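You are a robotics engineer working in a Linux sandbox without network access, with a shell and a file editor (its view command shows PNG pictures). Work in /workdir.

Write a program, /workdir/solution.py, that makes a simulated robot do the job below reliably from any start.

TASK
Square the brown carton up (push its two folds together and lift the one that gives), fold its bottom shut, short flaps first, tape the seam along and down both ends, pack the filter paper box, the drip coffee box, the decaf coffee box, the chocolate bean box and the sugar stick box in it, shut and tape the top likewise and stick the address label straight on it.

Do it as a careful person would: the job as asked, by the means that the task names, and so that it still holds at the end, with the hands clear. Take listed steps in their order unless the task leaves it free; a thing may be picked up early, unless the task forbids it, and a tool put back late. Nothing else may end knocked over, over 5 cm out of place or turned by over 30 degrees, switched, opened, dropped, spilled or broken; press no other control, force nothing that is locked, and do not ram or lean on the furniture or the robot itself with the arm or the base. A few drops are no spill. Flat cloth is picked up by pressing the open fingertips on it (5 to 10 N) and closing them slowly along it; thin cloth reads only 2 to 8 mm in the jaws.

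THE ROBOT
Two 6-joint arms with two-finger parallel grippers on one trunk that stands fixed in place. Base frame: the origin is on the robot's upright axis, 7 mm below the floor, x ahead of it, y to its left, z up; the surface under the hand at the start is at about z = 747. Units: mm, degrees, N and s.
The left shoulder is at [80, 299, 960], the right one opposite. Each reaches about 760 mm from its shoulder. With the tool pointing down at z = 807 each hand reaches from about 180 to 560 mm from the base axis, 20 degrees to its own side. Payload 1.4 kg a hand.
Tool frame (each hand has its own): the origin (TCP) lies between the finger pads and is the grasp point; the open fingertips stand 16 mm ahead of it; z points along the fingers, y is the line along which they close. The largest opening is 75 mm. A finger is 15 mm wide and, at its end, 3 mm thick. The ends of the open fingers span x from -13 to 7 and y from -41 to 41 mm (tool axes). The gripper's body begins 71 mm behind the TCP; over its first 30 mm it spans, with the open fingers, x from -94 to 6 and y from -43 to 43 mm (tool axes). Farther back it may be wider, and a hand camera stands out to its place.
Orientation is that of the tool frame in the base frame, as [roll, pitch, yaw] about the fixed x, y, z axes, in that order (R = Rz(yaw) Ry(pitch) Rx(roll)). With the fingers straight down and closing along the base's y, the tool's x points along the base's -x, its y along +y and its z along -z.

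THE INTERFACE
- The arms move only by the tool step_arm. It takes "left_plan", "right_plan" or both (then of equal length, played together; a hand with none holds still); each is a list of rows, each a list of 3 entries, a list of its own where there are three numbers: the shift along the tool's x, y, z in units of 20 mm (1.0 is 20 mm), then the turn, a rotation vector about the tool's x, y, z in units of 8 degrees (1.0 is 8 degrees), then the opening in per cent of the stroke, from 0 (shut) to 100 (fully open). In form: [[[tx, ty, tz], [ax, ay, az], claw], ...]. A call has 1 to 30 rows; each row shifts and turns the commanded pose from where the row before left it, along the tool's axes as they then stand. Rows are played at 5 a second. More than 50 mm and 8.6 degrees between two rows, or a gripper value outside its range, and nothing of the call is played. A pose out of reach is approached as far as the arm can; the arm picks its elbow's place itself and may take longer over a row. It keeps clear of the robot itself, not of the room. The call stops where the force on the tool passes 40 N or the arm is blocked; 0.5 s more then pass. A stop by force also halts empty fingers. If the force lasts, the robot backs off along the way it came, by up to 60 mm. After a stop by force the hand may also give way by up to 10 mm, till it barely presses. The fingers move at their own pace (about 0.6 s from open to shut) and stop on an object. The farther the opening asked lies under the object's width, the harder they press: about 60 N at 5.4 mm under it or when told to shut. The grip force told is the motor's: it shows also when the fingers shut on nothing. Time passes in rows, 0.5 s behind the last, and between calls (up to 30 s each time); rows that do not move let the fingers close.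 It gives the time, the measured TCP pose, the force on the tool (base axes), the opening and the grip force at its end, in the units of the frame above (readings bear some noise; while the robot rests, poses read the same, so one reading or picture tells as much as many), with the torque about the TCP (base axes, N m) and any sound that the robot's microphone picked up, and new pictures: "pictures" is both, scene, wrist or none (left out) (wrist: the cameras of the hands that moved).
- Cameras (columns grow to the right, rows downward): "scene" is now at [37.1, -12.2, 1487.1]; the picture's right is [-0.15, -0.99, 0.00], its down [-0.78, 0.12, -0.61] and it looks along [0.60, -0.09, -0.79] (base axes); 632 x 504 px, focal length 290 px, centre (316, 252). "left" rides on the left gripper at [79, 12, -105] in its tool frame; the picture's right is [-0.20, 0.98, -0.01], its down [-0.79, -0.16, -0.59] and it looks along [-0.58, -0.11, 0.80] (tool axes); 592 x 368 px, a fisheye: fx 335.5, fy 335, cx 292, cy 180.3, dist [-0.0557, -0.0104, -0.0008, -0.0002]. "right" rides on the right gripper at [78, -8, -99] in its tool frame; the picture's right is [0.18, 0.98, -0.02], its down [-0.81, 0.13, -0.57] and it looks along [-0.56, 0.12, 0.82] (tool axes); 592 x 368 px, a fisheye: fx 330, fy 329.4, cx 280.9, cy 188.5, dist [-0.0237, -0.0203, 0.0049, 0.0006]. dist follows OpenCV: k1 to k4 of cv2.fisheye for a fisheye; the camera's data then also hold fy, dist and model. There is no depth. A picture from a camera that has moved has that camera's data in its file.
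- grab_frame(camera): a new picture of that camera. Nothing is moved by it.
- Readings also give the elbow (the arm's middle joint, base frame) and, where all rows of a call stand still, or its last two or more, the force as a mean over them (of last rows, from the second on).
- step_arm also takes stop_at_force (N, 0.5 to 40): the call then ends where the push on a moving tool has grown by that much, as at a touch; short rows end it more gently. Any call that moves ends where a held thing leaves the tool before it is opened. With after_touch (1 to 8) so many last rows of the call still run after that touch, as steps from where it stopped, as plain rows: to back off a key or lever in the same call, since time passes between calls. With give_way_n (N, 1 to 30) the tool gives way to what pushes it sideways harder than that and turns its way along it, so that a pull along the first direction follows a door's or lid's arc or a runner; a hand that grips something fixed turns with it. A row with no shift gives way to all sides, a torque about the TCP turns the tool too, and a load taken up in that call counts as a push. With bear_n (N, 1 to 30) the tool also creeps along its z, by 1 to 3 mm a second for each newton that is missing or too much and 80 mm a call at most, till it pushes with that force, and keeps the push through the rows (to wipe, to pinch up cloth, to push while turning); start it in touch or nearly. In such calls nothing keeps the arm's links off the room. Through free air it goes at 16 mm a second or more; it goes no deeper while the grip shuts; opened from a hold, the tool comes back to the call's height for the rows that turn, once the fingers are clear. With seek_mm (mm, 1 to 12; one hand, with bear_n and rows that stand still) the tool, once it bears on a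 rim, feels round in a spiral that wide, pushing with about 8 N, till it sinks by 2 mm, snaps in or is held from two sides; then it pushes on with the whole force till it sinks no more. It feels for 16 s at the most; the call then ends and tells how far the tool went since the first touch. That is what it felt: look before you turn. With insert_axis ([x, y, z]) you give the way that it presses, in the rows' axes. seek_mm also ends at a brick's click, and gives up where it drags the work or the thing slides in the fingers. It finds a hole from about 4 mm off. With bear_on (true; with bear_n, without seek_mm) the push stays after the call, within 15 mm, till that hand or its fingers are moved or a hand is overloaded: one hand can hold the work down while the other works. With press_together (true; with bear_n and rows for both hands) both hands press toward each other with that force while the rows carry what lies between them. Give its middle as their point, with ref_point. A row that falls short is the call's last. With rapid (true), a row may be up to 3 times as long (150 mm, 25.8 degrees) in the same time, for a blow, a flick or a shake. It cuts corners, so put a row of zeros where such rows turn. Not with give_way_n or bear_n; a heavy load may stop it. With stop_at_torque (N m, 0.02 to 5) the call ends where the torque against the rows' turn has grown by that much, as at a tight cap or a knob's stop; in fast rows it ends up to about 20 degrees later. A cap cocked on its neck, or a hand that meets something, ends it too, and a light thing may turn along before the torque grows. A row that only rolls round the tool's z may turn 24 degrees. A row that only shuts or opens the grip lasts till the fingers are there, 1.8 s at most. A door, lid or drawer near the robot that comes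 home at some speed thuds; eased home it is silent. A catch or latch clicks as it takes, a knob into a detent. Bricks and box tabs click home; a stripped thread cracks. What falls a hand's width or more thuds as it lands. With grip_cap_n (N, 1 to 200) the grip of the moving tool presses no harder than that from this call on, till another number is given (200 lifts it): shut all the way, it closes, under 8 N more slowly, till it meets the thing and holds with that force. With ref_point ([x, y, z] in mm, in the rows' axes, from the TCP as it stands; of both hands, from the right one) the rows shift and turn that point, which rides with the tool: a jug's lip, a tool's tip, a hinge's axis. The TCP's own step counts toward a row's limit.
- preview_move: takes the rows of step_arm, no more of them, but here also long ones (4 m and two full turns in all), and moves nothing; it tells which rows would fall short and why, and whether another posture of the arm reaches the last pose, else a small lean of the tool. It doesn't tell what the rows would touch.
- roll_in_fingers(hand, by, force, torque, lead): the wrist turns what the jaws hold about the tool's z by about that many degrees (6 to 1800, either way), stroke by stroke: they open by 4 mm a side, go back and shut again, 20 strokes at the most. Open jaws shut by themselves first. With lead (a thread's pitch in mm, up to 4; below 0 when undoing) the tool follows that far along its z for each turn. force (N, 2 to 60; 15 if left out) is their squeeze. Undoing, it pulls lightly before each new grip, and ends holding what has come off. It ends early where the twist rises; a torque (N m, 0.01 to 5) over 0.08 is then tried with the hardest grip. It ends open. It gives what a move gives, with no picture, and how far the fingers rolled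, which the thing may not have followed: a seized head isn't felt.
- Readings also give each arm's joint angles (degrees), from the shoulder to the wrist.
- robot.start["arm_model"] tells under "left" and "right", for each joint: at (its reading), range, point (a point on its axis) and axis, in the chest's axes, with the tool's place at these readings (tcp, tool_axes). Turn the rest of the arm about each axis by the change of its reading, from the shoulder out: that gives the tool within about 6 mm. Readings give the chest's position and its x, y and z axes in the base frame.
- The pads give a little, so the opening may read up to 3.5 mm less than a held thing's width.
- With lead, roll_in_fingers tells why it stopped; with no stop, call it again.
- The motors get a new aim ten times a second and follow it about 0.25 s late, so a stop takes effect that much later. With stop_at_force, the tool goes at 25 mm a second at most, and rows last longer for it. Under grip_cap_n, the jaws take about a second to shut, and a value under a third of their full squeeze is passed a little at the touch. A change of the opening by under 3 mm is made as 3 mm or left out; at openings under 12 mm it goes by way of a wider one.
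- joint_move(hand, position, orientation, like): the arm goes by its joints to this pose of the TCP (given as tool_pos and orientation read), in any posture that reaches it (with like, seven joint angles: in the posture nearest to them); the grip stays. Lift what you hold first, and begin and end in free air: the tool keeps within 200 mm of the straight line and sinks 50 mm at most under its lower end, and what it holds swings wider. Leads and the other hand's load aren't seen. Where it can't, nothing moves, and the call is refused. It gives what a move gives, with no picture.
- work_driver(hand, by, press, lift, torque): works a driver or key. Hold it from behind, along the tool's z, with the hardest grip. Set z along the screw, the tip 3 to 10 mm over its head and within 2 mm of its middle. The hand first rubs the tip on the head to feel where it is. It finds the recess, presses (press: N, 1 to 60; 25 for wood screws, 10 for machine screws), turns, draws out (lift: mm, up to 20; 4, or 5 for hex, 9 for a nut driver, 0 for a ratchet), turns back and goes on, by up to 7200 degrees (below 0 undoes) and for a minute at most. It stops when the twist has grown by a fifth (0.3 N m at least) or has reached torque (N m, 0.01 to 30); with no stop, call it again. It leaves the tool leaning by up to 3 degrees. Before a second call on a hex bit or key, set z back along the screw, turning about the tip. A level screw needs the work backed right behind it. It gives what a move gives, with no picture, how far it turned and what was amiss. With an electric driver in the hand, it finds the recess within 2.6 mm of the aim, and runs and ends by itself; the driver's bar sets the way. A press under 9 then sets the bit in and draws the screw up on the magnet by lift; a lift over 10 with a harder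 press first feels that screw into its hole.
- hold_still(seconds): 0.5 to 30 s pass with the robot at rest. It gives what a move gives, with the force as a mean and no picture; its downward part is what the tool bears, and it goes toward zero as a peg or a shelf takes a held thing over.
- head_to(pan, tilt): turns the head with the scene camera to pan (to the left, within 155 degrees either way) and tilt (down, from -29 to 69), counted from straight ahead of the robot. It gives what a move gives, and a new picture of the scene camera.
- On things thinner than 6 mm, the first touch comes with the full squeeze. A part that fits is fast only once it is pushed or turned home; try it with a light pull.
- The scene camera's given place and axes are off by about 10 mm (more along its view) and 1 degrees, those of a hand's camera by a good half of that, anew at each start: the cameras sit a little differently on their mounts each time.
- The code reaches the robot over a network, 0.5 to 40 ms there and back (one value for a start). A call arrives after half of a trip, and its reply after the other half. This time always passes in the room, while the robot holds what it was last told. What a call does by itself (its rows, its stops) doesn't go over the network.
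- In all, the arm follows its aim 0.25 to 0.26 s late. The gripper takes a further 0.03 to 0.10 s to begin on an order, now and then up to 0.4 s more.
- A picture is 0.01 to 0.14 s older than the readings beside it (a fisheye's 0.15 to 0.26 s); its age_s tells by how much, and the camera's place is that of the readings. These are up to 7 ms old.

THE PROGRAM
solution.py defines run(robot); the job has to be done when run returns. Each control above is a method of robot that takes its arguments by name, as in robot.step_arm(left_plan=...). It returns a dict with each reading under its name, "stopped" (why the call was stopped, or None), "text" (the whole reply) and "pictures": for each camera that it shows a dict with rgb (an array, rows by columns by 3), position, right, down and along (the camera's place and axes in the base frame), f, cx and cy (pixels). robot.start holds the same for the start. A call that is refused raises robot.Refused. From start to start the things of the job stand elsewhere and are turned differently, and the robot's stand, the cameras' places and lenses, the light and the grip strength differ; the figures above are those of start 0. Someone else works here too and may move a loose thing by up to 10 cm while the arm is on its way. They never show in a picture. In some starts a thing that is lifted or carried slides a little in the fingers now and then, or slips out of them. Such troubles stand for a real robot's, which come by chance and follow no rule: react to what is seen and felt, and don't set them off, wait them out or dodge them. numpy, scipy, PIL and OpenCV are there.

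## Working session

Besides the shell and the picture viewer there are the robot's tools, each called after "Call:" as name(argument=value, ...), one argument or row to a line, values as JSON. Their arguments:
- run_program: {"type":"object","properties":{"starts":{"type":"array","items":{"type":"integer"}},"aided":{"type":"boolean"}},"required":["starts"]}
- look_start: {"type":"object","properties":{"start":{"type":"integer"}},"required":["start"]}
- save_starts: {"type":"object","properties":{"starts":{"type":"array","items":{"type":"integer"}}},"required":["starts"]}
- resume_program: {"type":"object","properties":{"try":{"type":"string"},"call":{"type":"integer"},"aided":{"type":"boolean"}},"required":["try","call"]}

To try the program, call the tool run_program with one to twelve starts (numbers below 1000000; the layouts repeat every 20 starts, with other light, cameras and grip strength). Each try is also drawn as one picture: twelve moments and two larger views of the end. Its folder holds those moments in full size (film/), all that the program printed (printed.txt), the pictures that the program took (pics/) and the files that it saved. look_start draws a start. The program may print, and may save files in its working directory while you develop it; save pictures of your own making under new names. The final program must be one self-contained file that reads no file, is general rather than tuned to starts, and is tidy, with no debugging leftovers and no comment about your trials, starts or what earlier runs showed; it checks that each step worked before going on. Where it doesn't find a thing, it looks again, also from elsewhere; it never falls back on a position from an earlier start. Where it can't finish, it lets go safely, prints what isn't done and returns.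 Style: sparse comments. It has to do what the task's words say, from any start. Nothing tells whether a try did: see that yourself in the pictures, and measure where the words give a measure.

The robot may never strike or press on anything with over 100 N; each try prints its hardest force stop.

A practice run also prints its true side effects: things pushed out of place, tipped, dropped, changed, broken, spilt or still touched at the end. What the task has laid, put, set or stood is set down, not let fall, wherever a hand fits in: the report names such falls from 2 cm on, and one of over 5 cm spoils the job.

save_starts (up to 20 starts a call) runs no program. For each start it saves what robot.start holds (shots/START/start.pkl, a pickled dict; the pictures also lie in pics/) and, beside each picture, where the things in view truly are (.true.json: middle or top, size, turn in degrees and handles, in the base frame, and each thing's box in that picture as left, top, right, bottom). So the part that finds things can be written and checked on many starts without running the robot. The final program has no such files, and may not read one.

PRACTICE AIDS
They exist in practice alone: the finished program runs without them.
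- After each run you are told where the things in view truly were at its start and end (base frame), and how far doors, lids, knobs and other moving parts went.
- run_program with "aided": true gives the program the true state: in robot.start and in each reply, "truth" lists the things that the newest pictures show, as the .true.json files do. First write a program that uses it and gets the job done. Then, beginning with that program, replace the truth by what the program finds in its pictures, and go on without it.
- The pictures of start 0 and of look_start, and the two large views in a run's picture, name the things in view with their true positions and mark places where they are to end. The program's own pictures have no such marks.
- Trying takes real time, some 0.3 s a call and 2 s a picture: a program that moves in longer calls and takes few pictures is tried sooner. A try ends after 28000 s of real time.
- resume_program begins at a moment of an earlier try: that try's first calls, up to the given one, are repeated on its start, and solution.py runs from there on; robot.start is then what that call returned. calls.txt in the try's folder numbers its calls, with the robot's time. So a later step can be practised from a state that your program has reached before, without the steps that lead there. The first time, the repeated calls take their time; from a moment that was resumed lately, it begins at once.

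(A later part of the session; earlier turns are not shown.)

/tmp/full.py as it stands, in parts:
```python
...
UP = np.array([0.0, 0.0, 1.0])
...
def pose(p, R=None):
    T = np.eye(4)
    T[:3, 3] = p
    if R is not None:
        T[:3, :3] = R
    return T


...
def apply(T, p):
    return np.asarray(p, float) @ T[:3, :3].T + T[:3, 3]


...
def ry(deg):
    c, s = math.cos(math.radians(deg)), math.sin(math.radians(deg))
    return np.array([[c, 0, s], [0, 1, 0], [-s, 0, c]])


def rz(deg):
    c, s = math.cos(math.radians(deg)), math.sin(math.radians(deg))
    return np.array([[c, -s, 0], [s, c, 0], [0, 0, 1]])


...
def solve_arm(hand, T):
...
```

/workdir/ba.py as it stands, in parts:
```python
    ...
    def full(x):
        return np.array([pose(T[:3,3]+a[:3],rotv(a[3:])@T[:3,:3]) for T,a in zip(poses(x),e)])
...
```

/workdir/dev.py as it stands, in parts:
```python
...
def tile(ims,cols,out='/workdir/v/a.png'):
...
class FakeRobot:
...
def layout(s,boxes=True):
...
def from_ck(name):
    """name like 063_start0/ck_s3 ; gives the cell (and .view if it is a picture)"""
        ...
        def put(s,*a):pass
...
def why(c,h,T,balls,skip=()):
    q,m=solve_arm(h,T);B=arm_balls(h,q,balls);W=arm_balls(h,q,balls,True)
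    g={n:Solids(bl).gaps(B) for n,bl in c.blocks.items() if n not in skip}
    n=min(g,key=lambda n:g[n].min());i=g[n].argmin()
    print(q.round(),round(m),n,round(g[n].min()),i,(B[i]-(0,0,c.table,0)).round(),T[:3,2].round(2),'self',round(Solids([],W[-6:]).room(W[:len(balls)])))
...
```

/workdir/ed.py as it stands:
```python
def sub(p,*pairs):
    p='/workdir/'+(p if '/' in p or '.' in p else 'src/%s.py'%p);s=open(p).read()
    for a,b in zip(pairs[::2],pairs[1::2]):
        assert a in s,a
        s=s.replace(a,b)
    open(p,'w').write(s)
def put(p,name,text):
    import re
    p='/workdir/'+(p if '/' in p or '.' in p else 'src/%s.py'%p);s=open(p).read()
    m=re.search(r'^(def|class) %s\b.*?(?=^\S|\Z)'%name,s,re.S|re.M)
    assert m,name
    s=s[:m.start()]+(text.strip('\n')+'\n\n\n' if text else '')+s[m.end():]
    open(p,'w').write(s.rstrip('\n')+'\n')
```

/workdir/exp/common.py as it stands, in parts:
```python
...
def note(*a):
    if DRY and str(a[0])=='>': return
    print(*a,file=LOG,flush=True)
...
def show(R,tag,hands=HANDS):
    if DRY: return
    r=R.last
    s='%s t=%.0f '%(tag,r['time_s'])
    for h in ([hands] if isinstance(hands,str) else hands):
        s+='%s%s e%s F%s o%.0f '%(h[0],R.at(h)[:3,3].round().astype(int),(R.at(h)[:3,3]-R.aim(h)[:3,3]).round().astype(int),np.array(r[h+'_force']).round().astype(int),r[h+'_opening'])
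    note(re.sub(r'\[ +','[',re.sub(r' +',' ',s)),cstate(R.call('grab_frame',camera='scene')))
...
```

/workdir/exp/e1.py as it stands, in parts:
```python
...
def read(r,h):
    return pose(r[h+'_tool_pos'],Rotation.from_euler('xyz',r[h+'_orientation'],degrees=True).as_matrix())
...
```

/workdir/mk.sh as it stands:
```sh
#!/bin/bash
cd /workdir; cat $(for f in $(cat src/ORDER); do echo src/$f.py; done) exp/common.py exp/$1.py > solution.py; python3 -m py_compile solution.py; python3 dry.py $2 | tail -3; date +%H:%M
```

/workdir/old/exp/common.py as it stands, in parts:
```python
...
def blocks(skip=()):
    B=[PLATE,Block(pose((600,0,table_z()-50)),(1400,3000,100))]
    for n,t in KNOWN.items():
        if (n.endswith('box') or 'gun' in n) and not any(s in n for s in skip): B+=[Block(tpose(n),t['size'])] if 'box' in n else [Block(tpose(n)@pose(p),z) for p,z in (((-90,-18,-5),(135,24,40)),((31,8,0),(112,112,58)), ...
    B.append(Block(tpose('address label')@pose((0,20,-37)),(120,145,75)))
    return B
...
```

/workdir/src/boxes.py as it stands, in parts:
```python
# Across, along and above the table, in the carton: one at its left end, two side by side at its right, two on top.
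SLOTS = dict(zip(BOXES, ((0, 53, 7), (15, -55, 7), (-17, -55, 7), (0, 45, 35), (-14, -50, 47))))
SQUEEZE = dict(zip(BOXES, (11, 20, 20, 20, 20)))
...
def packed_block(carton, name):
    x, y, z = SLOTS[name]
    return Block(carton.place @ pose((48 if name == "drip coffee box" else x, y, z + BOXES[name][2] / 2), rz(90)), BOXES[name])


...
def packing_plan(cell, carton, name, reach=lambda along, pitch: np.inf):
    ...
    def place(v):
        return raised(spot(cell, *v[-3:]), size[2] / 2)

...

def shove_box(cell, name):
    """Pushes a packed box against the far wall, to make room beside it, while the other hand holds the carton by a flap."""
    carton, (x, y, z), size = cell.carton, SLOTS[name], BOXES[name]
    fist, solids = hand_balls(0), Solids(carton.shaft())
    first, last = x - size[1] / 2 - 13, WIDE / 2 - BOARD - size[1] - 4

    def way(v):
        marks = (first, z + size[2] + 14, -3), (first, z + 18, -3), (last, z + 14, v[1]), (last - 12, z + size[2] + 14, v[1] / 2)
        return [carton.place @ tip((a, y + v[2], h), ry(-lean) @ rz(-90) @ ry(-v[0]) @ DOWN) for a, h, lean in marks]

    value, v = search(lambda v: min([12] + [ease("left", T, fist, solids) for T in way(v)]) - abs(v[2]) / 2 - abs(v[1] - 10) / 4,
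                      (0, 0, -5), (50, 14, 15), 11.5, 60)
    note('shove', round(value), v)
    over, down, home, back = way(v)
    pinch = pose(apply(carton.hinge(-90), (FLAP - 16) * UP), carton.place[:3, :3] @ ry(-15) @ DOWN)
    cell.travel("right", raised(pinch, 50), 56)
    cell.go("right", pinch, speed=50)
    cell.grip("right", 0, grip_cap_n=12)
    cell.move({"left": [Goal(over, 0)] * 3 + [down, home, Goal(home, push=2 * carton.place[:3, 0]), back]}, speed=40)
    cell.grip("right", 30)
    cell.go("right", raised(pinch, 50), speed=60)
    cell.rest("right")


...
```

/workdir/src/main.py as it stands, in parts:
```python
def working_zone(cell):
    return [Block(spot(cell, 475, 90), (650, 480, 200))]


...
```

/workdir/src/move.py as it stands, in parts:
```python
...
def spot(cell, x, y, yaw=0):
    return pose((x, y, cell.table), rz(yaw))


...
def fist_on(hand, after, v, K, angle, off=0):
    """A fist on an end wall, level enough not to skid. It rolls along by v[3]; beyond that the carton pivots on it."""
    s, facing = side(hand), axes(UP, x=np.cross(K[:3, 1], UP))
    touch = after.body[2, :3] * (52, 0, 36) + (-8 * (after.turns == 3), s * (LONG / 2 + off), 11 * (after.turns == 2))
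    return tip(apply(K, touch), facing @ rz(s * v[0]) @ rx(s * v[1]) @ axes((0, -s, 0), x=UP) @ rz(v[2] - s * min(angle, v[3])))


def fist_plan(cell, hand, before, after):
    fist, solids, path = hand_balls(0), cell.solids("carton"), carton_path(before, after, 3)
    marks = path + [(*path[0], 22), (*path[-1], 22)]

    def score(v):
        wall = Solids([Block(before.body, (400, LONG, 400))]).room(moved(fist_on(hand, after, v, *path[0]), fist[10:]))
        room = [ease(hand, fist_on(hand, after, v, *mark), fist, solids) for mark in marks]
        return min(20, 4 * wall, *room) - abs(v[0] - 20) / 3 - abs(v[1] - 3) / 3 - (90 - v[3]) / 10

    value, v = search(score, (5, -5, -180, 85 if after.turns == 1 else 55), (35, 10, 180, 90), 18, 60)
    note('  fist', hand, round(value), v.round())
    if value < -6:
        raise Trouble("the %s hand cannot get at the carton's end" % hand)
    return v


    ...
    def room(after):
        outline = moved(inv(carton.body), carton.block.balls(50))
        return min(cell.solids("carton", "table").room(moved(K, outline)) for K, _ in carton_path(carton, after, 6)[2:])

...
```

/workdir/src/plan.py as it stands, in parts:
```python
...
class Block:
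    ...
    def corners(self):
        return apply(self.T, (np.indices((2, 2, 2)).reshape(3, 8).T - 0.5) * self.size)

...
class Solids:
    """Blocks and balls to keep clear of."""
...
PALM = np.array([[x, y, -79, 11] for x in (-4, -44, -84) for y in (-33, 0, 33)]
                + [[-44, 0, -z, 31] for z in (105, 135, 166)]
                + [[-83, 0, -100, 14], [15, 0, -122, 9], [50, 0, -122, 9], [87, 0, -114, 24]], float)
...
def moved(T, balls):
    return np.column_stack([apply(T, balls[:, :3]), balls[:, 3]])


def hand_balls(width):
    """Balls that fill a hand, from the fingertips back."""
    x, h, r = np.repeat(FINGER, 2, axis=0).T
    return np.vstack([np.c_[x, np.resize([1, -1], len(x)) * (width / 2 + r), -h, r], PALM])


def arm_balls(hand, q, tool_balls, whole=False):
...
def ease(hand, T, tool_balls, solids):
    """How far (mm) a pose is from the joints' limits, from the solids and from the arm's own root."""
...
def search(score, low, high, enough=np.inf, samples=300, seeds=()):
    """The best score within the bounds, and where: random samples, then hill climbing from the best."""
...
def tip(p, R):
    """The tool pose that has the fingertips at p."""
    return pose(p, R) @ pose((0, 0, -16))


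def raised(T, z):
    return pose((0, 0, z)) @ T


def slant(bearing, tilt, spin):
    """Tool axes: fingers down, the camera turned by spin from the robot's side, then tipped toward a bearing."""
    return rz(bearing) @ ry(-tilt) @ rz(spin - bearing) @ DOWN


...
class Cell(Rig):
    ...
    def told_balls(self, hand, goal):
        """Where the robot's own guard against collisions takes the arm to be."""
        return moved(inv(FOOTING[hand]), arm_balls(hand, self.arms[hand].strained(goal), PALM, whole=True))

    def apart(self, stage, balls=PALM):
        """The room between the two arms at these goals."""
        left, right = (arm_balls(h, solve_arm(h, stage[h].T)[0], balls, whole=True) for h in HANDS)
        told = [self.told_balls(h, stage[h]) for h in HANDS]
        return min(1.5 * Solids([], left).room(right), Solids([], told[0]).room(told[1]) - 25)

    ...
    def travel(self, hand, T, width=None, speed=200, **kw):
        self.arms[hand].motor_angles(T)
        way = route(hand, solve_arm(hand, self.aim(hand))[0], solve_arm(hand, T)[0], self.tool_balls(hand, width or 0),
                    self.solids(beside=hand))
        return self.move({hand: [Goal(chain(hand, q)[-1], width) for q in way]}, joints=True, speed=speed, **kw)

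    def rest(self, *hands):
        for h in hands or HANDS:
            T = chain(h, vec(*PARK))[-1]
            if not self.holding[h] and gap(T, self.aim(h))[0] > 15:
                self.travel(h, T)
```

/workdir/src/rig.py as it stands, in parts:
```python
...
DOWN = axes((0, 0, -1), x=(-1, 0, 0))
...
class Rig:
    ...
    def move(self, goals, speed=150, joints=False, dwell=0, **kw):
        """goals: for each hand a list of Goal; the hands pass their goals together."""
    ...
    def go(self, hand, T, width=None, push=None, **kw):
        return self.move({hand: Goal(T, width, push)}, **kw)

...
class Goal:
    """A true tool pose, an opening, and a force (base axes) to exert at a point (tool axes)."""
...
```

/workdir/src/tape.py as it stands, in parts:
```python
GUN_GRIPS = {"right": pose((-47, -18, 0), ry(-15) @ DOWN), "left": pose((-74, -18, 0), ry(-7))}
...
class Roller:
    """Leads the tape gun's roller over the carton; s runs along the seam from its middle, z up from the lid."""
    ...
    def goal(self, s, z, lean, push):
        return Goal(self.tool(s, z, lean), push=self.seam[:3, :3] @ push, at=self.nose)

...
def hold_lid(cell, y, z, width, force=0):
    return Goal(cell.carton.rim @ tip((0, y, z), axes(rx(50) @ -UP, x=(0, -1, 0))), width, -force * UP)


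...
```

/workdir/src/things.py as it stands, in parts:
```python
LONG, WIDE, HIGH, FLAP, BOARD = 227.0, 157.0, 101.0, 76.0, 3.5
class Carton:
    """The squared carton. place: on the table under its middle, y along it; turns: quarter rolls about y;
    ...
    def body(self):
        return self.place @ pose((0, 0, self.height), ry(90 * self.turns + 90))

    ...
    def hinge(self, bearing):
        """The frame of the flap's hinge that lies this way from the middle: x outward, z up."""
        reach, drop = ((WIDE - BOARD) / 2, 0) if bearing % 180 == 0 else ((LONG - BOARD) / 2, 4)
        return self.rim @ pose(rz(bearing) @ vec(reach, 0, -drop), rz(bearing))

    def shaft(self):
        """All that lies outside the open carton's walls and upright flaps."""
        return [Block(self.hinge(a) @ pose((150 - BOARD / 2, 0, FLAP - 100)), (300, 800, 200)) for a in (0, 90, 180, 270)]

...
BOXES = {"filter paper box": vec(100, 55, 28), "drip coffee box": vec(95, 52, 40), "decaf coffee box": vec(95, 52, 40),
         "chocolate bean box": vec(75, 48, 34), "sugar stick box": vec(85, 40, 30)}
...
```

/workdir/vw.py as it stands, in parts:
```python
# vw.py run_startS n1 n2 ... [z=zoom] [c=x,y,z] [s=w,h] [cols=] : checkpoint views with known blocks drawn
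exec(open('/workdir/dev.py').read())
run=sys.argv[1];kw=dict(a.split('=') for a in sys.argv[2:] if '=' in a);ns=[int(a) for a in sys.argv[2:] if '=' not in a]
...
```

```bash
cd /workdir && cat > t1.py <<'E'
exec(open('/workdir/dev.py').read())
ims=[]
for s in range(20):
    c=layout(s);im=np.full((200,300,3),255,np.uint8)
    P=lambda p:np.c_[150-p[:,1]/5,190-p[:,0]/5].round().astype(np.int32)
    for n,bl in c.blocks.items():
        if n=='table':continue
        for b in bl: cv2.fillConvexPoly(im,cv2.convexHull(P(b.corners())),(200,0,0) if n=='gun' else (0,0,200) if n.endswith('box') else (170,170,170))
    cv2.polylines(im,[cv2.convexHull(P(working_zone(c)[0].corners()))],True,(0,160,0))
    cv2.putText(im,str(s),(3,15),0,.5,(0,0,0));im[0]=im[:,0]=0;ims.append(im)
tile(ims,5)
E
python3 t1.py
```

```text
(no output)
```

View /workdir/v/a.png

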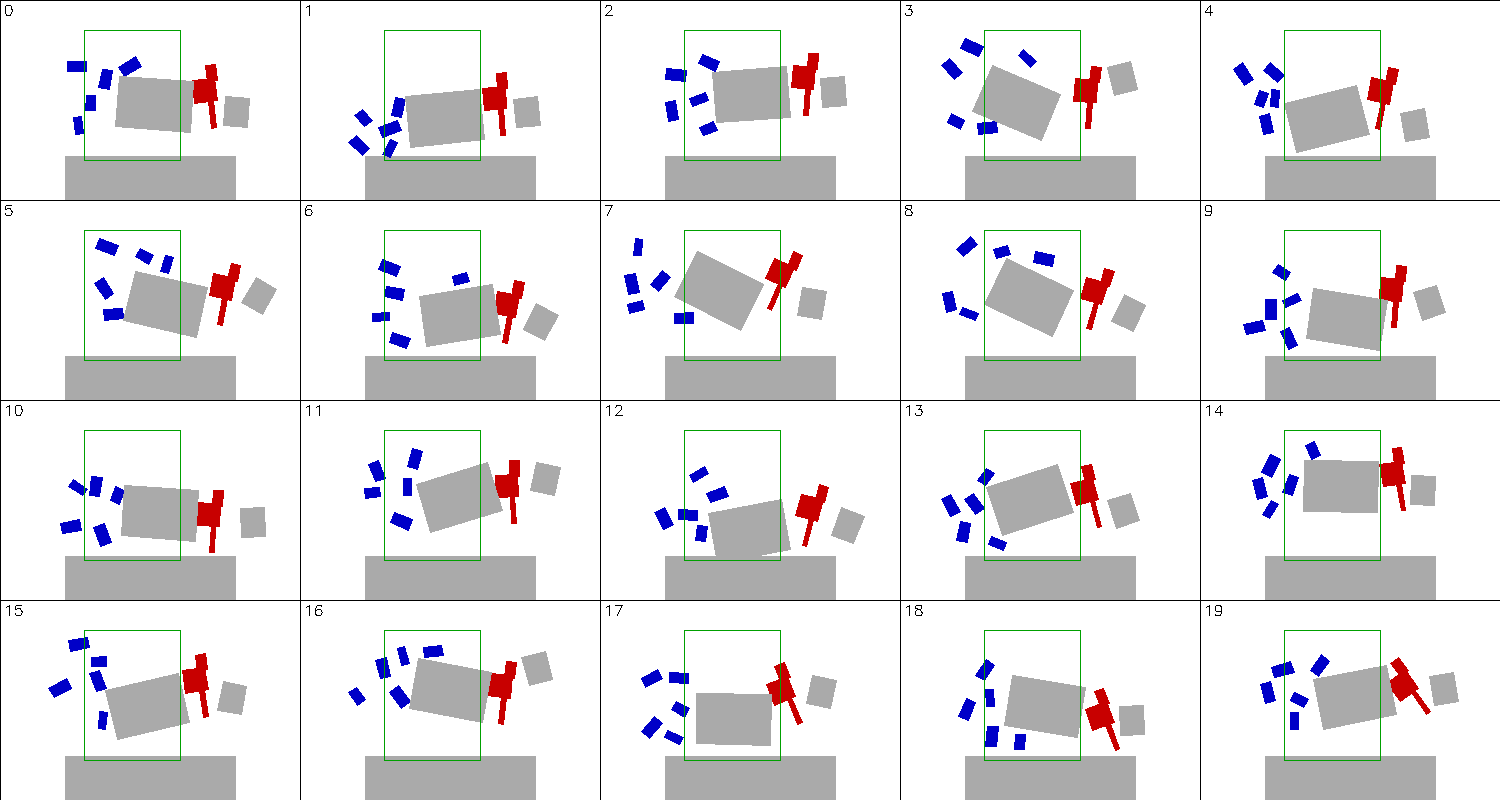

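```bash
cd /workdir && cat > t2.py <<'E'
exec(open('/workdir/ed.py').read())
sub('move','(52, 0, 36) + (-8','(52, 0, 39) + (-8','(35, 10, 180, 90), 18, 60)','(35, 13, 180, 90), 18, 60)','if value < -6:','if value < -15:')
E
python3 t2.py; ./mk.sh full 8; ./lg d 8 | cut -c1-200 | tail -50
```

```text
GAVE UP
Trouble: the right hand cannot reach [458.  23. 945.].
dry ok
05:48
STEP 1 make room call 2 t 4 05:47 cpu 1
left [('filte', np.True_), ('choco', np.True_), ('decaf', np.False_)]
fetch filter -105 -41 [1 -20 81.9 -3.5 28.2 86.2] [647 -26] 114
shift filter left 17 [-14 48 1 -12 1 0 590 430 -100]
fetch chocolate -68 -6 [4 11.1 38.2 6.4 35.1 116.4] [667 221] 121
shift chocolate left 15 [-2 40 1 -12 1 1 487 395 -84]
fetch decaf -70 -53 [3 -20 43.4 5.3 27.8 -91.1] [741 390] -29
fetch decaf -47 -32 [1.8 -18.4 38.4 16.7 51.6 122] [722 366] -12
left []
STEP 2 square the carton call 39 t 126 05:47 cpu 30
left []
square 14 [-76 0 10 0 -34 15 41 0]
STEP 3 turn its bottom up call 52 t 166 05:48 cpu 34
STEP 4 fold the bottom call 64 t 202 05:48 cpu 37
STEP 5 tape the bottom call 83 t 281 05:48 cpu 40
 gun hover [0 0]
steady 48 100 [8.5 -51.9 -47.2 105.8 25.1 163.6]
 tight 22 persist:2301 tape_seam:2264 run_tape:1815
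84
STEP 6 turn it top up call 150 t 442 05:48 cpu 42
left []
STEP 7 pack the boxes call 172 t 506 05:48 cpu 47
pack filter 6 [39 -8] 6
pack drip 9 [14.7 40.8] 9
shove 3 [28.2 9.8 -0.8]
TROUBLE the right hand cannot reach [458 23 945] pack_boxes:2252 pack_box:2090 shove_box:2056 travel:827
GAVE UP
```

```bash
cd /workdir && cat src/tape.py src/label.py
```

```text
GUN_GRIPS = {"right": pose((-47, -18, 0), ry(-15) @ DOWN), "left": pose((-74, -18, 0), ry(-7))}
STEADY = 14.0
MEETING = pose((350, -20, 1170), rz(-3) @ ry(15) @ rx(82))


def hold_gun(cell, hand, grip):
    cell.gun_grip = grip
    cell.hold(hand, "gun", moved(inv(grip), GUN_BALLS), GUN_WEIGHT, apply(inv(grip), GUN_MIDDLE))


def grip_gun(cell, hand):
    cell.settle(hand)
    cell.grip(hand, 0, grip_cap_n=200)
    if not 17 < cell.opening(hand) < 27:
        cell.grip(hand, 45)
        raise Trouble("the %s hand missed the tape gun's handle" % hand)


def pick_gun(cell):
    G = see_gun(cell)
    cell.travel("right", raised(G @ GUN_GRIPS["right"], 70), 45, dwell=1)
    found = find_gun_in(cell, cell.look("right"), G)
    confirm(cell, "tape gun", G, alike(G, found))
    note('  gun hover', found is not None and (inv(G) @ found)[:2, 3].round())
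    T = (found if alike(G, found) else G) @ GUN_GRIPS["right"]
    cell.move({"right": [raised(T, 45), T]}, speed=60)
    grip_gun(cell, "right")
    hold_gun(cell, "right", GUN_GRIPS["right"])
    del cell.blocks["gun"]
    cell.go("right", raised(T, 100), speed=60)


def pass_gun(cell, giver, taker):
    cell.travel(giver, MEETING @ cell.gun_grip, speed=120)
    cell.settle(giver)
    cell.travel(taker, MEETING @ GUN_GRIPS[taker] @ pose((0, 0, -75)), 45)
    G = see_held_gun(cell, giver)
    cell.go(taker, G @ GUN_GRIPS[taker] @ pose((0, 0, -45)), speed=100)
    cell.go(taker, G @ GUN_GRIPS[taker], speed=40)
    grip_gun(cell, taker)
    cell.hold(giver)
    hold_gun(cell, taker, GUN_GRIPS[taker])
    cell.move({h: cell.aim(h) for h in HANDS}, dwell=1)
    cell.grip(giver, 45)
    cell.go(giver, pose(-70 * side(giver) * G[:3, 2]) @ cell.aim(giver), speed=60)
    hold_gun(cell, taker, inv(see_held_gun(cell, taker)) @ cell.at(taker))
    cell.rest(giver)


def return_gun(cell):
    T = cell.gun_home @ cell.gun_grip
    cell.travel("right", raised(T, 90), speed=120)
    cell.go("right", raised(T, 12), speed=60)
    cell.settle("right")
    cell.move({"right": [T, Goal(T, push=-5 * UP, at=cell.arms["right"].load[1])]}, speed=30, dwell=2)
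    cell.hold("right")
    cell.go("right", T)
    cell.grip("right", 45)
    cell.blocks["gun"] = gun_blocks(cell.gun_home)
    cell.go("right", raised(T, 70), speed=80)


class Roller:
    """Leads the tape gun's roller over the carton; s runs along the seam from its middle, z up from the lid."""

    def __init__(self, cell, grip):
        self.cell, self.grip, self.seam = cell, grip, cell.carton.rim @ pose((0, 0, 0), rz(-90))
        self.nose = apply(inv(grip), ROLLER)
        self.drag, self.found = np.zeros(3), np.zeros(3)

    def tool(self, s, z, lean):
        return self.seam @ pose((s, 0, z), ry(lean) @ axes((0, 1, 0), x=-UP)) @ pose(-ROLLER) @ self.grip

    def goal(self, s, z, lean, push):
        return Goal(self.tool(s, z, lean), push=self.seam[:3, :3] @ push, at=self.nose)

    def lead(self, s, z, lean, press=(0, 0, 0), within=4):
        """Presses as asked, wherever the board proves to be; the other ways it adds pull till the roller is there."""
        free, T = np.equal(press, 0), self.tool(s, z, lean)
        self.drag[self.drag * press < 0], self.found[free] = 0, 0
        J = jacobian("left", solve_arm("left", T)[0])
        J = self.seam[:3, :3].T @ (J[:3] + np.cross(J[3:].T, T[:3, :3] @ self.nose / 1000).T)
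        give = (1000 * J / np.degrees(STIFFNESS) @ J.T)[np.ix_(free, free)]
        for _ in range(6):
            aim, self.drag = vec(s, 0, z) + self.found, np.clip(self.drag, -2 - 2 * free, 2 + 2 * free)
            self.cell.move({"left": self.goal(aim[0], aim[2], lean, press + self.drag)}, speed=40, dwell=1)
            error = aim - apply(inv(self.seam) @ self.cell.at("left"), self.nose)
            note('>', round(s), round(z), *-error.round().astype(int), 'd', *self.drag.round(1), 'f', round(self.found.sum()), 'p', round(np.sum(press), 1), 'r', self.cell.heard.count('rip'))
            self.found[~free] -= error[~free]
            if np.abs(self.found).max() > 24:
                break
            if np.abs(error[free]).max() >= within:
                self.drag[free] += np.clip(0.7 * np.linalg.solve(give, error[free]), -1.2, 1.2)
            elif np.abs(error[~free]).sum() < 3:
                return
        if np.abs(error).max() > within + 8 or np.abs(self.found).max() > 24:
            raise Trouble("the tape gun's roller has lost its way on the carton")

    def lay(self, stops, toward, forces, rips):
        """Rolls along these stops, harder each time till the tape has been heard to run."""
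        rips += self.cell.heard.count("rip")
        for force in forces:
            for stop in stops:
                self.lead(*stop, force * vec(*toward), 7 if abs(stop[0]) > 80 else 10)
            if self.cell.heard.count("rip") >= rips:
                return
        raise Trouble("the tape does not take on the carton")


def steadying_hold(cell, roller, least):
    """The gun's lean at the last wall, and where the right fingertips can bear on the lid across the left arm."""
    end, balls, options = LONG / 2 + ROLLER_RADIUS, np.vstack([hand_balls(22), moved(inv(roller.grip), GUN_BALLS)]), []
    for lean in range(60, 101, 5):
        goals = [roller.goal(end + ds, z, lean, (f, 0, 0))
                 for ds, z, f in ((-21, 14, 0), (5, 14, 0), (0, -14, -5), (3, -48, -5))]
        value = min(ease("left", g.T, balls, cell.solids("carton", "gun")) for g in goals)
        if value > 8:
            real = [arm_balls("left", solve_arm("left", g.T)[0], balls[24:], whole=True) for g in goals]
            told = [cell.told_balls("left", g) for g in goals]
            options.append((lean, 3 * value, Solids([], np.vstack(real)), Solids([], np.vstack(told))))
    if not options:
        return None
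    rim, fist = cell.carton.rim, hand_balls(0)
    lid = Solids([Block(raised(rim, -50), (WIDE, LONG, 100))])

    def plan(v):
        return options[min(int(v[0]), len(options) - 1)], rim @ tip((v[1], v[2], 0), slant(*v[3:]))

    def score(v):
        (_, value, real, told), T = plan(v)
        q, margin = solve_arm("right", T)
        if margin < 0:
            return margin - 100
        return min(value, 10 * margin, 10 * lid.room(moved(T, fist[16:])),
                   real.room(arm_balls("right", q, fist, whole=True)) + 15,
                   *(told.room(cell.told_balls("right", Goal(T, push=-f * UP))) for f in (0, STEADY)))

    value, v = search(score, (0, -60, -80, -40, 0, -180), (len(options), 60, 90, 140, 70, 180), 50, 1500)
    note('steady', round(value), plan(v)[0][0], v)
    return (plan(v)[0][0], plan(v)[1]) if value > least else None


def hold_lid(cell, y, z, width, force=0):
    return Goal(cell.carton.rim @ tip((0, y, z), axes(rx(50) @ -UP, x=(0, -1, 0))), width, -force * UP)


def run_tape(cell):
    roller, end, top = Roller(cell, cell.gun_grip), LONG / 2 + ROLLER_RADIUS, ROLLER_RADIUS
    hold = steadying_hold(cell, roller, 28)
    if hold is None:
        raise Trouble("the arms cannot tape the carton where it stands")
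    lean, steady = hold
    cell.travel("left", roller.tool(-end - 35, -48, 5), speed=120)
    cell.travel("right", hold_lid(cell, -40, 70, 70).T, 70)
    confirm_carton(cell)
    cell.move({"right": [hold_lid(cell, -40, *a) for a in ((40, 70), (25, 60, 8), (15, 50, 11), (3, 40, 18))]},
              speed=30, dwell=3)
    cell.carton.flaps[cell.carton.turns // 2] = 90
    set_carton(cell, cell.carton)
    cell.heard.clear()
    roller.lead(-end - 8, -48, 5)
    roller.lay([(-end, z, 5) for z in (-48, -30, -14)], (1, 0, 0), (4.5, 6.5, 8), 2)
    landing = -98 + 0.6 * roller.found[0]
    roller.lead(-end - 2, -5, 10, within=10)
    roller.lead(-end - 1, top + 8, 20, within=6)
    roller.lead(landing + 10, top + 8, 25, within=14)
    roller.lay([(s, top, 28) for s in (landing, -72, -50)], -UP, (7.5, 10, 12), 2)
    cell.move({"right": [hold_lid(cell, -40, 3, 40), hold_lid(cell, -70, 50, 40)]}, speed=50)
    cell.rest("right")
    roller.lay([(s, top, 32) for s in (-45, -15, 20)], -UP, (7.5, 10, 12), 2)
    roller.lay([(s, top, 36) for s in (30, 65, 92)], -UP, (7.5, 10, 12), 2)
    roller.lead(92, top + 8, 40, within=10)
    roller.lead(100, top + 8, lean, within=8)
    cell.travel("right", raised(steady, 20), 0, speed=120)
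    cell.move({"right": [steady, Goal(steady, push=-STEADY * UP)]}, speed=30, dwell=2)
    roller.lead(end + 7, top + 4, lean, within=6)
    roller.lead(end + 7, -12, lean, within=5)
    roller.lay([(end, z, lean) for z in (-14, -32, -50)], (-1, 0, 0), (4.5, 6.5, 8), 2)
    note(len(cell.heard)); show(cell, 'wall')
    roller.lead(end + 6, -45, lean, within=8)
    cell.move({"right": [steady, raised(steady, 20)]}, speed=50)
    cell.rest("right")
    cell.move({"left": [roller.tool(end + 30, -40, 45), roller.tool(end + 60, -35, 10), roller.tool(end + 110, 0, 10)]},
              speed=60)


LABEL_SPOT = vec(-15, 0, 0)


def label_grip(bend, skew, flip):
    """The hand on the label's near edge, one finger above it and one below; the edge is bent up as the hand slopes."""
    R = ry(bend) @ rz(skew) @ axes((1, 0, 0), x=(0, math.copysign(1, flip), 0))
    return pose((7 - LABEL[0] / 2, -30 * math.sin(math.radians(skew)), 0), R) @ pose((0, 0, -9))


def label_plan(cell):
    balls, others = hand_balls(24), cell.solids("carton")
    solids, target = Solids(cell.solids("feeder").blocks + cell.blocks["feeder"][:1]), cell.carton.rim @ pose(LABEL_SPOT)

    def score(v):
        taking, laying = label_grip(v[0], *v[2:]), label_grip(*v[1:])
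        room = [ease("right", cell.label @ pose(p) @ taking, balls[8:], solids) for p in ((0, 0, 0), (-30, 0, 0), (-20, 0, 100))]
        room += [ease("right", target @ pose(p) @ laying, balls, others) - 15 for p in ((0, 0, 0), (18, 0, 90), (-35, 0, 10))]
        return min([10] + room) - abs(v[0] - 20) / 10 - abs(v[1] - 28) / 5 - abs(v[2]) / 15

    value, v = search(score, (5, 20, -70, -1), (65, 50, 70, 1), 9.8, 300)
    note('label plan', round(value), v)
    return v


def take_label(cell, grip):
    cell.travel("right", cell.label @ pose((-30, 0, 0)) @ grip, 24)
    cell.go("right", cell.label @ grip, speed=30)
    cell.settle("right")
    cell.grip("right", 0, grip_cap_n=25)
    cell.hold("right", "label", np.array([[0, 0, 60, 60]]))
    cell.move({"right": [cell.label @ pose(p) @ grip for p in ((-5, 0, 25), (-20, 0, 100))]}, speed=30)
    snap(cell, 'off')


def label_offset(cell, expected):
    """How the label lies shifted and turned from where it is expected."""
    view = cell.look()
    v, quality, _ = match([(view, weighed(filled(view, blobs(coloured(view, "sheet"), 100)), hidden(cell, view)),
                            lambda v: [Block(expected @ pose((*v[:2], 0), rz(v[2])), LABEL).corners()])], (0, 0, 0), (12, 25, 25))
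    note('  held label', v, round(quality, 2))
    return pose((*v[:2], 0), rz(v[2])) if quality > 0.6 else None


def pinning_hand(cell, target, beside):
    """How the left hand stands to press on the label, clear of the right one."""
    balls, solids = hand_balls(0), cell.solids("carton")

    def score(v):
        stages = [{"left": Goal(target @ tip((x, 0, z), slant(*v)), push=-force * UP), "right": Goal(beside)}
                  for x, z, force in ((-15, 0, 9), (-15, 0, 0), (-15, 40, 0), (42, 40, 0))]
        room = [min(cell.apart(s, balls), ease("left", s["left"].T, balls, solids)) for s in stages]
        return min(20, *room) - v[1] / 10

    value, v = search(score, (-180, 0, -180), (30, 45, 180), 19, 200)
    note('pin', round(value), v)
    return slant(*v)


def lay_label(cell, bend, *style):
    grip = label_grip(bend, *style)
    cell.travel("right", cell.carton.rim @ pose(LABEL_SPOT + (0, 0, 85)) @ grip, speed=120)
    cell.settle("right")
    slip = label_offset(cell, cell.at("right") @ inv(label_grip(-9, *style)))
    if slip is None:
        cell.hold("right")
        raise Trouble("the label is not seen in the hand")
    target = see_carton(cell).rim @ pose(LABEL_SPOT)

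    def right(x, z):
        return target @ pose((x, 0, z)) @ inv(slip) @ grip

    def left(x, y, z=0, force=0):
        return Goal(target @ tip((x, y, z), pinning), 0, -force * UP)

    pinning = pinning_hand(cell, target, right(0, 4))
    snap(cell, 'over')
    cell.go("right", right(18, 68), speed=40)
    cell.settle("right")
    cell.move({"right": [right(6, 30), right(0, 5)]}, speed=30)
    cell.settle("right", within=2)
    snap(cell, 'laid')
    cell.hold("right")
    cell.travel("left", left(30, 0, 40).T, 0)
    cell.move({"left": [left(x, 0, *a) for x in (35, 12, -12) for a in ((12,), (0,), (0, 9), (0, 9), (0,), (12,))][:-2]}, speed=40, dwell=2)
    cell.label_laid = True
    snap(cell, 'pinned')
    cell.grip("right", 12)
    cell.go("right", right(-35, 12), speed=20)
    snap(cell, 'away')
    cell.move({"left": [left(-12, 0), left(-12, 0, 12), left(30, 0, 40)]}, speed=40)
    cell.rest()


def rub_label(cell):
    target = cell.carton.rim @ pose(LABEL_SPOT)

    def dab(x, z=0, force=0):
        return Goal(target @ tip((x, 0, z), slant(-25, 12, 0)), 44, -force * UP)

    cell.travel("left", dab(0, 20).T, 44)
    cell.move({"left": [dab(x, *a) for x in (0, 21, 42, -21, -42) for a in ((12,), (0,), (0, 9), (0, 9), (0,), (12,))]}, speed=50)
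    cell.rest()
    snap(cell, 'done')


def stick_label(cell):
    if not cell.label_laid:
        if not cell.holding["right"]:
            see_label(cell)
            see_carton(cell)
            bend, *cell.label_style = label_plan(cell)
            take_label(cell, label_grip(bend, *cell.label_style[1:]))
        lay_label(cell, *cell.label_style)
    rub_label(cell)
    found = label_offset(cell, see_carton(cell).rim @ pose(LABEL_SPOT))
    if found is None or abs(heading(found)) > 8:
        raise Trouble("the label is not seen straight on the carton")
```

```bash
cd /workdir && cat > t2.py <<'E'
exec(open('/workdir/ed.py').read())
sub('boxes','''    pinch = pose(apply(carton.hinge(-90), (FLAP - 16) * UP), carton.place[:3, :3] @ ry(-15) @ DOWN)
    cell.travel("right", raised(pinch, 50), 56)
''','''    pinch = flap_pinch(cell, (over, home))
    cell.travel("right", pinch @ pose((0, 0, -50)), 56)
''','''    cell.go("right", raised(pinch, 50), speed=60)
''','''    cell.go("right", pinch @ pose((0, 0, -50)), speed=60)
''','''def shove_box(''','''def flap_pinch(cell, beside):
    """The right hand on the near corner of the upright short flap, clear of the left hand at these poses."""
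    balls, solids = hand_balls(56), cell.solids("carton")

    def pinch(v):
        return pose(apply(cell.carton.hinge(-90), (0, v[0], FLAP - 12)), cell.carton.place[:3, :3] @ ry(-v[1]) @ DOWN)

    def score(v):
        poses = pinch(v), pinch(v) @ pose((0, 0, -50))
        return min([ease("right", T, balls, solids) for T in poses] + [cell.apart({"left": Goal(L), "right": Goal(T)}) for T in poses for L in beside])

    value, v = search(score, (-50, 0), (20, 55), 25, 30)
    note('pinch', round(value), v)
    return pinch(v)


def shove_box(''')
E
python3 t2.py; ./mk.sh full 8; ./lg d 8 7 11 | cut -c1-200 | tail -50
```

```text
STEP 11 END call 348
STEP 11 END call 348
dry ok
05:49
STEP 7 pack the boxes call 172 t 506 05:49 cpu 47
pack filter 6 [39 -8] 6
pack drip 9 [14.7 40.8] 9
shove 3 [28.2 9.8 -0.8]
pinch 8 [-25.1 55]
 tight 31 pack_boxes:2268 pack_box:2106 shove_box:2075
pack decaf 8 [-2.8 46.7] -2
shift decaf left 24 [-19 48 0 -5 -1 0 590 480 75]
pack decaf 8 [12.8 39.4] 8
pack chocolate 10 [3.4 -18.7] 10
pack sugar 11 [11.3 40.5] 11
STEP 8 fold the top call 238 t 704 05:49 cpu 70
sole 20 [0 0]
STEP 9 tape the top call 263 t 794 05:49 cpu 76
 gun hover [0 0]
steady 39 85 [5.4 -23.3 -39.6 54.5 25.5 12.1]
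 tight 24 persist:2317 tape_seam:2280 run_tape:1815
84
STEP 10 stick the label on call 328 t 950 05:49 cpu 78
label plan 6 [57.2 29.8 -0.1 -0.6]
pin 17 [-95.2 29.1 82.9]
 tight 27 stick_label:2224 lay_label:2199 go:383
 tight 15 persist:2317 stick_label:2224 lay_label:2201
 tight 23 lay_label:2202 rest:836 travel:830
STEP 11 END call 348
```

```bash
cd /workdir && cat > t1.py <<'E'
exec(open('/workdir/dev.py').read())
c=from_ck('/tmp/dry_start8/ck_s7');cell=c
name='drip coffee box'
carton, (x, y, z), size = cell.carton, SLOTS[name], BOXES[name]
first, last = x - size[1] / 2 - 13, WIDE / 2 - BOARD - size[1] - 4
def way(v):
    marks = (first, z + size[2] + 14, -3), (first, z + 18, -3), (last, z + 14, v[1]), (last - 12, z + size[2] + 14, v[1] / 2)
    return [carton.place @ tip((a, y + v[2], h), ry(-lean) @ rz(-90) @ ry(-v[0]) @ DOWN) for a, h, lean in marks]
for pit in (28,38,45):
  W=way((pit,9.8,-.8))
  print(pit,[round(ease('left',T,hand_balls(0),Solids(carton.shaft()))) for T in W])
  for fl in (0,180):
    balls, solids = hand_balls(40), cell.solids("carton")
    def pinch(v):
        return pose(apply(cell.carton.hinge(-90), (0, v[0], FLAP - 6)), cell.carton.place[:3, :3] @ ry(-v[1]) @ DOWN@rz(fl))
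    def score(v):
        poses = pinch(v), pinch(v) @ pose((0, 0, -40))
        return min([ease("right", T, balls, solids) for T in poses] + [cell.apart({"left": Goal(L), "right": Goal(T)}) for T in poses for L in W[::2]])
    val,v=search(score,(-65,0),(20,60),40,30);print(fl,val,v)
    T=pinch(v);why(c,'right',T,balls,('carton',));why(c,'right',T@pose((0,0,-40)),balls,('carton',))
    for L in W[::2]:
        a=arm_balls('left',solve_arm('left',L)[0],PALM,True);b=arm_balls('right',solve_arm('right',T)[0],PALM,True)
        D=cdist(a[:,:3],b[:,:3])-a[:,3:]-b[:,3];i,j=np.unravel_index(D.argmin(),D.shape);print('  ',round(D.min()),i,j,a[i].round(),b[j].round())
E
python3 t1.py
```

```text
28 [3, 3, 3, 3]
0 17.970448500530225 [-65.  60.]
[ 59.  22. 111.   8. 139.  42.] 40 trunk 58 47 [251.  31. 152.  24.] [ 0.9 -0.  -0.5] self 241
[ 63.  17. 111.  17. 141.  48.] 37 trunk 23 47 [216.  32. 172.  24.] [ 0.9 -0.  -0.5] self 234
   46 21 17 [ 334.  175. 1144.   44.] [ 298.   74. 1083.   34.]
   35 21 17 [ 339.  173. 1116.   44.] [ 298.   74. 1083.   34.]
180 -103.38996409983632 [-65.   33.2]
[  59.   25.  103.   34.  118. -123.] -3 trunk 91 44 [269.  30. 208.  14.] [ 0.6 -0.  -0.8] self 226
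[  62.   21.  101.   42.  119. -120.] 0 trunk 89 44 [247.  31. 242.  14.] [ 0.6 -0.  -0.8] self 219
   46 20 17 [ 368.  160. 1113.   35.] [ 301.   90. 1053.   34.]
   33 20 17 [ 369.  161. 1079.   35.] [ 301.   90. 1053.   34.]
38 [-7, -7, -7, -7]
0 34.974108186182775 [-53.4  60. ]
[ 57.  23. 109.   7. 138.  41.] 41 trunk 70 47 [263.  30. 152.  24.] [ 0.9 -0.  -0.5] self 242
[ 62.  18. 110.  15. 140.  46.] 38 trunk 35 47 [228.  31. 172.  24.] [ 0.9 -0.  -0.5] self 236
   53 6 2 [409.  73. 924.  11.] [340.  60. 948.  11.]
   52 21 17 [ 344.  195. 1110.   44.] [ 310.   72. 1084.   34.]
180 -103.38996409983632 [-65.   33.2]
[  59.   25.  103.   34.  118. -123.] -3 trunk 91 44 [269.  30. 208.  14.] [ 0.6 -0.  -0.8] self 226
[  62.   21.  101.   42.  119. -120.] 0 trunk 89 44 [247.  31. 242.  14.] [ 0.6 -0.  -0.8] self 219
   55 6 0 [409.  73. 924.  11.] [348.  60. 969.  11.]
   49 21 17 [ 344.  195. 1110.   44.] [ 301.   90. 1053.   34.]
45 [-12, -12, -12, -12]
0 39.59153521490933 [-52.3  53.5]
[ 55.  24. 104.  17. 132.  43.] 47 trunk 69 47 [262.  30. 168.  24.] [ 0.8 -0.  -0.6] self 237
[ 59.  19. 104.  25. 134.  48.] 44 trunk 40 47 [230.  31. 192.  24.] [ 0.8 -0.  -0.6] self 233
   55 6 2 [410.  89. 924.  11.] [346.  60. 955.  11.]
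   58 21 17 [ 349.  209. 1103.   44.] [ 330.   74. 1093.   34.]
180 -103.38996409983632 [-65.   33.2]
[  59.   25.  103.   34.  118. -123.] -3 trunk 91 44 [269.  30. 208.  14.] [ 0.6 -0.  -0.8] self 226
[  62.   21.  101.   42.  119. -120.] 0 trunk 89 44 [247.  31. 242.  14.] [ 0.6 -0.  -0.8] self 219
   60 6 0 [410.  89. 924.  11.] [348.  60. 969.  11.]
   60 21 17 [ 349.  209. 1103.   44.] [ 301.   90. 1053.   34.]
```

```bash
cd /workdir && sed -i 's/for pit in (28,38,45)/for pit in (28,32)/; s/for fl in (0,180)/for fl in (0,)/; s/(-65,0),(20,60),40,30/(-68,0),(20,85),40,30/; s/pinch(v) @ pose((0, 0, -40))/raised(pinch(v),35)/; s/T@pose((0,0,-40))/raised(T,35)/; s/FLAP - 6/FLAP - 12/' t1.py && python3 t1.py
```

```text
28 [3, 3, 3, 3]
0 45.11623488554463 [-62.   75.8]
[ 62.  25. 123. -27. 150.  28.] 28 trunk 72 47 [264.  30. 108.  24.] [ 1.  -0.  -0.2] self 238
[ 62.  20. 121. -19. 150.  28.] 28 trunk 71 47 [264.  30. 143.  24.] [ 1.  -0.  -0.2] self 240
   65 6 5 [409.  51. 921.  11.] [332.  61. 961.  11.]
   65 18 8 [ 427.  136. 1005.   38.] [ 341.   60. 1000.   11.]
32 [-1, -1, -1, -1]
0 45.78213008517395 [-60.6  70.8]
[ 61.  23. 119. -15. 147.  34.] 32 trunk 68 47 [261.  30. 119.  24.] [ 0.9 -0.  -0.3] self 240
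[ 61.  19. 116.  -7. 147.  34.] 32 trunk 68 47 [261.  30. 154.  24.] [ 0.9 -0.  -0.3] self 241
   61 6 5 [409.  60. 923.  11.] [339.  61. 966.  11.]
   67 18 8 [ 426.  148. 1000.   38.] [ 352.   60. 1004.   11.]
```

```bash
cd /workdir && cat > t1.py <<'E'
exec(open('/workdir/dev.py').read())
c=from_ck('/tmp/dry_start8/ck_s7');cell=c
fist=hand_balls(0);solids=c.solids('carton');body=Solids([c.carton.block])
for y in (-70,-85,-100):
    f=lambda v:c.carton.place@tip((WIDE/2+4,y,v[3]),slant(*v[:3]))
    sc=lambda v:min(ease('right',f(v),fist,solids),ease('right',pose((12,-50,0))@f(v),fist,solids),10*body.room(moved(f(v),fist[4:]))+10)
    val,v=search(sc,(40,10,-180,40),(130,85,180,85),30,200);print(y,val,v);why(c,'right',f(v),fist,('carton',))
E
python3 t1.py
```

```text
-70 10.174489690985496 [103.1  62.1 -80.7  62.5]
[ 20.  80.  46.  38.  29. 113.] 4 table 11 30 [569. -43.  23.  12.] [-0.2  0.9 -0.5] self 222
-85 12.612012879007466 [103.3  61.1 -83.2  65.4]
[ 19.  78.  48.  41.  29. 112.] 5 table 15 30 [565. -59.  27.  12.] [-0.2  0.9 -0.5] self 220
-100 9.788056686271823 [104.4  51.1 -84.2  49.6]
[ 18.  78.  45.  51.  39. 108.] 7 table 19 30 [565. -79.  31.  12.] [-0.2  0.8 -0.6] self 211
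```

```bash
cd /workdir && cat > t2.py <<'E'
exec(open('/workdir/ed.py').read())
sub('boxes','(15, -55, 7), (-17, -55, 7), (0, 45, 35), (-14, -50, 47)','(-15, -55, 7), (17, -55, 7), (0, 45, 35), (14, -50, 47)','pose((48 if name','pose((-48 if name')
put('boxes','flap_pinch','''def backstop(cell, y, beside):
    """The right fist against the carton's near wall, clear of the left hand at these poses, and the pose before it."""
    fist, solids, body = hand_balls(0), cell.solids("carton"), Solids([cell.carton.block])

    def poses(v):
        return [cell.carton.place @ tip((-WIDE / 2 - off, y, 60), slant(*v)) for off in (3, 28)]

    def score(v):
        apart = [cell.apart({"left": Goal(L), "right": Goal(poses(v)[0])}) for L in beside]
        return min(10 * body.room(moved(poses(v)[0], fist[8:])), *apart, *(ease("right", T, fist, solids) for T in poses(v)))

    value, v = search(score, (10, 40, -180), (70, 85, 180), 25, 60)
    note('stop', round(value), v)
    return poses(v)
''')
put('boxes','shove_box','''def shove_box(cell, name):
    """Pushes a packed box against the near wall, to make room beside it, while the other hand keeps the carton from sliding."""
    carton, (x, y, z), size = cell.carton, SLOTS[name], BOXES[name]
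    fist, solids = hand_balls(0), Solids(carton.shaft())
    first, last = x + size[1] / 2 + 13, size[1] + BOARD + 3 - WIDE / 2

    def way(v):
        marks = (first, z + size[2] + 14, 3), (first, z + 18, 3), (last, z + 14, -v[1]), (last + 12, z + size[2] + 14, -v[1] / 2)
        return [carton.place @ tip((a, y + v[2], h), ry(-lean) @ rz(-90) @ ry(-v[0]) @ DOWN) for a, h, lean in marks]

    value, v = search(lambda v: min([12] + [ease("left", T, fist, solids) for T in way(v)]) - abs(v[2]) / 2 - abs(v[1] - 10) / 4,
                      (0, 0, -5), (50, 14, 15), 11.5, 60)
    note('shove', round(value), v)
    over, down, home, back = way(v)
    stop, before = backstop(cell, y, (over, home))
    cell.travel("right", before, 0)
    cell.go("right", stop, speed=40)
    cell.move({"left": [Goal(over, 0)] * 3 + [down, home, Goal(home, push=-2 * carton.place[:3, 0]), back]}, speed=40)
    show(cell, 'shoved')
    cell.go("right", before, speed=60)
    cell.rest("right")
''')
E
python3 t2.py; cat > t1.py <<'E'
exec(open('/workdir/dev.py').read())
c=from_ck('/tmp/dry_start8/ck_s7');cell=c
for dz in (-5,15):
  for x in (452,462,472):
    c.table=735+dz;c.blocks['table'][0].T[2,3]=c.table-50
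    print(dz,x,[(round(p[0]),p[1].round()) for n in BOXES for p in [packing_plan(c,Carton(spot(c,x,135,-2),3),n)]])
E
python3 t1.py;  ./mk.sh full 8; ./lg d 8 7 8 | cut -c1-200 | tail -50
```

```text
-5 452 [(6, array([39., -8.])), (9, array([15., 41.])), (8, array([12., 39.])), (9, array([  1., -19.])), (11, array([11., 40.]))]
-5 462 [(6, array([39., -8.])), (9, array([15., 41.])), (8, array([12., 39.])), (10, array([  3., -19.])), (11, array([11., 40.]))]
-5 472 [(7, array([39., -8.])), (9, array([15., 41.])), (8, array([11., 38.])), (10, array([  2., -19.])), (11, array([11., 40.]))]
15 452 [(6, array([39., -8.])), (9, array([15., 41.])), (8, array([12., 39.])), (9, array([  9., -17.])), (11, array([11., 40.]))]
15 462 [(6, array([39., -8.])), (8, array([12., 39.])), (8, array([12., 39.])), (10, array([  5., -18.])), (11, array([11., 40.]))]
15 472 [(6, array([39., -8.])), (9, array([15., 41.])), (8, array([11., 38.])), (10, array([  1., -20.])), (11, array([11., 40.]))]
STEP 11 END call 347
STEP 11 END call 347
dry ok
05:53
STEP 7 pack the boxes call 172 t 506 05:52 cpu 47
pack filter 6 [39 -8] 6
pack drip 9 [14.5 40.8] 9
shove 3 [27.7 6.7 0]
stop 30 [44.8 53.4 61.9]
pack decaf 8 [-1.1 47.3] -1
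shift decaf left 24 [-19 48 0 -5 -1 0 590 480 75]
pack decaf 8 [12.1 38.9] 8
pack chocolate 10 [3.4 -18.7] 10
pack sugar 11 [11.5 40.4] 11
STEP 8 fold the top call 237 t 703 05:52 cpu 70
sole 20 [0 0]
```

```bash
cd /workdir && grep -n "tight" -B12 -A6 exp/common.py | head -60; cat > t1.py <<'E'
exec(open('/workdir/dev.py').read())
for ck in (5,9):
  c=from_ck('/tmp/dry_start8/ck_s%d'%ck);cell=c
  r=Roller(c,GUN_GRIPS['left'])
  for f in (7.5,12):
    L=r.goal(-50,12,28,-f*UP)
    for a in ((-40,3,40,18),(-40,3,40),(-70,50,40),(-70,25,40),(-100,25,40),(-130,40,40)):
        G=hold_lid(c,*a);A,B=c.told_balls('left',L),c.told_balls('right',G)
        D=cdist(A[:,:3],B[:,:3])-A[:,3:]-B[:,3];i,j=np.unravel_index(D.argmin(),D.shape);print(ck,f,a,round(D.min()),i,j,round(ease('right',G.T,hand_balls(40),c.solids('carton','gun'))))
E
python3 t1.py
```

```text
31-    r=_call(self,name,**kw);NCALL[0]+=1;truth(r)
32-    if DRY: self.heard+=['rip','rip','snap']
33-    extra=[l for l in r['text'].split('\n') if l and not re.match(r'(heard: (rip|, )+$|time_s|left_|right_|chest|head pan|left joints|right joints|stops so|stopped)',l) and 'mean' not in l and 'picture' not in l.lower()]
34-    if (extra or r['stopped']) and name!='grab_frame': note('  !call',NCALL[0],(r['stopped'] or '')[:90],*[e.replace('approached as far as the arm can','')[:130] for e in extra])
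35-    return r
36-Rig.call=call
37-_play=Rig.play
38-def play(self,paths,**kw):
39-    q={h:solve_arm(h,self.arms[h].sent)[0] for h in HANDS};m=999
40-    for i in range(0,len(next(iter(paths.values()))),2):
41-        for h,p in paths.items(): g=Goal(p[i][0]);g.push=p[i][2];q[h]=self.arms[h].strained(g)
42-        m=min(m,Solids([],moved(inv(FOOTING['left']),arm_balls('left',q['left'],PALM,True))).room(moved(inv(FOOTING['right']),arm_balls('right',q['right'],PALM,True))))
43:    if m<33: note('  tight',round(m),*['%s:%d'%(f.name,f.lineno) for f in traceback.extract_stack()[-5:-2]])
44-    return _play(self,paths,**kw)
45-Rig.play=play
46-def where(): return ' '.join('%s:%d'%(f.name,f.lineno) for f in traceback.extract_tb(sys.exc_info()[2])[1:5])
47-def away(robot): robot.head_to(pan=150,tilt=-20)
48-def flat_(o):
49-    if isinstance(o,dict): return {k:flat_(v) for k,v in o.items()}
5 7.5 (-40, 3, 40, 18) 68 6 18 96
5 7.5 (-40, 3, 40) 21 0 8 96
5 7.5 (-70, 50, 40) 23 3 8 87
5 7.5 (-70, 25, 40) 27 3 8 104
5 7.5 (-100, 25, 40) 46 3 8 117
5 7.5 (-130, 40, 40) 60 6 8 121
5 12 (-40, 3, 40, 18) 55 6 18 96
5 12 (-40, 3, 40) 22 3 8 96
5 12 (-70, 50, 40) 14 6 8 87
5 12 (-70, 25, 40) 23 6 8 104
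5 12 (-100, 25, 40) 34 6 8 117
5 12 (-130, 40, 40) 51 6 8 121
9 7.5 (-40, 3, 40, 18) 73 6 18 99
9 7.5 (-40, 3, 40) 25 0 8 99
9 7.5 (-70, 50, 40) 26 3 8 110
9 7.5 (-70, 25, 40) 32 3 8 107
9 7.5 (-100, 25, 40) 50 3 8 111
9 7.5 (-130, 40, 40) 65 6 8 116
9 12 (-40, 3, 40, 18) 64 6 18 99
9 12 (-40, 3, 40) 29 3 8 99
9 12 (-70, 50, 40) 21 6 8 110
9 12 (-70, 25, 40) 31 6 8 107
9 12 (-100, 25, 40) 42 6 8 111
9 12 (-130, 40, 40) 58 6 8 116
```

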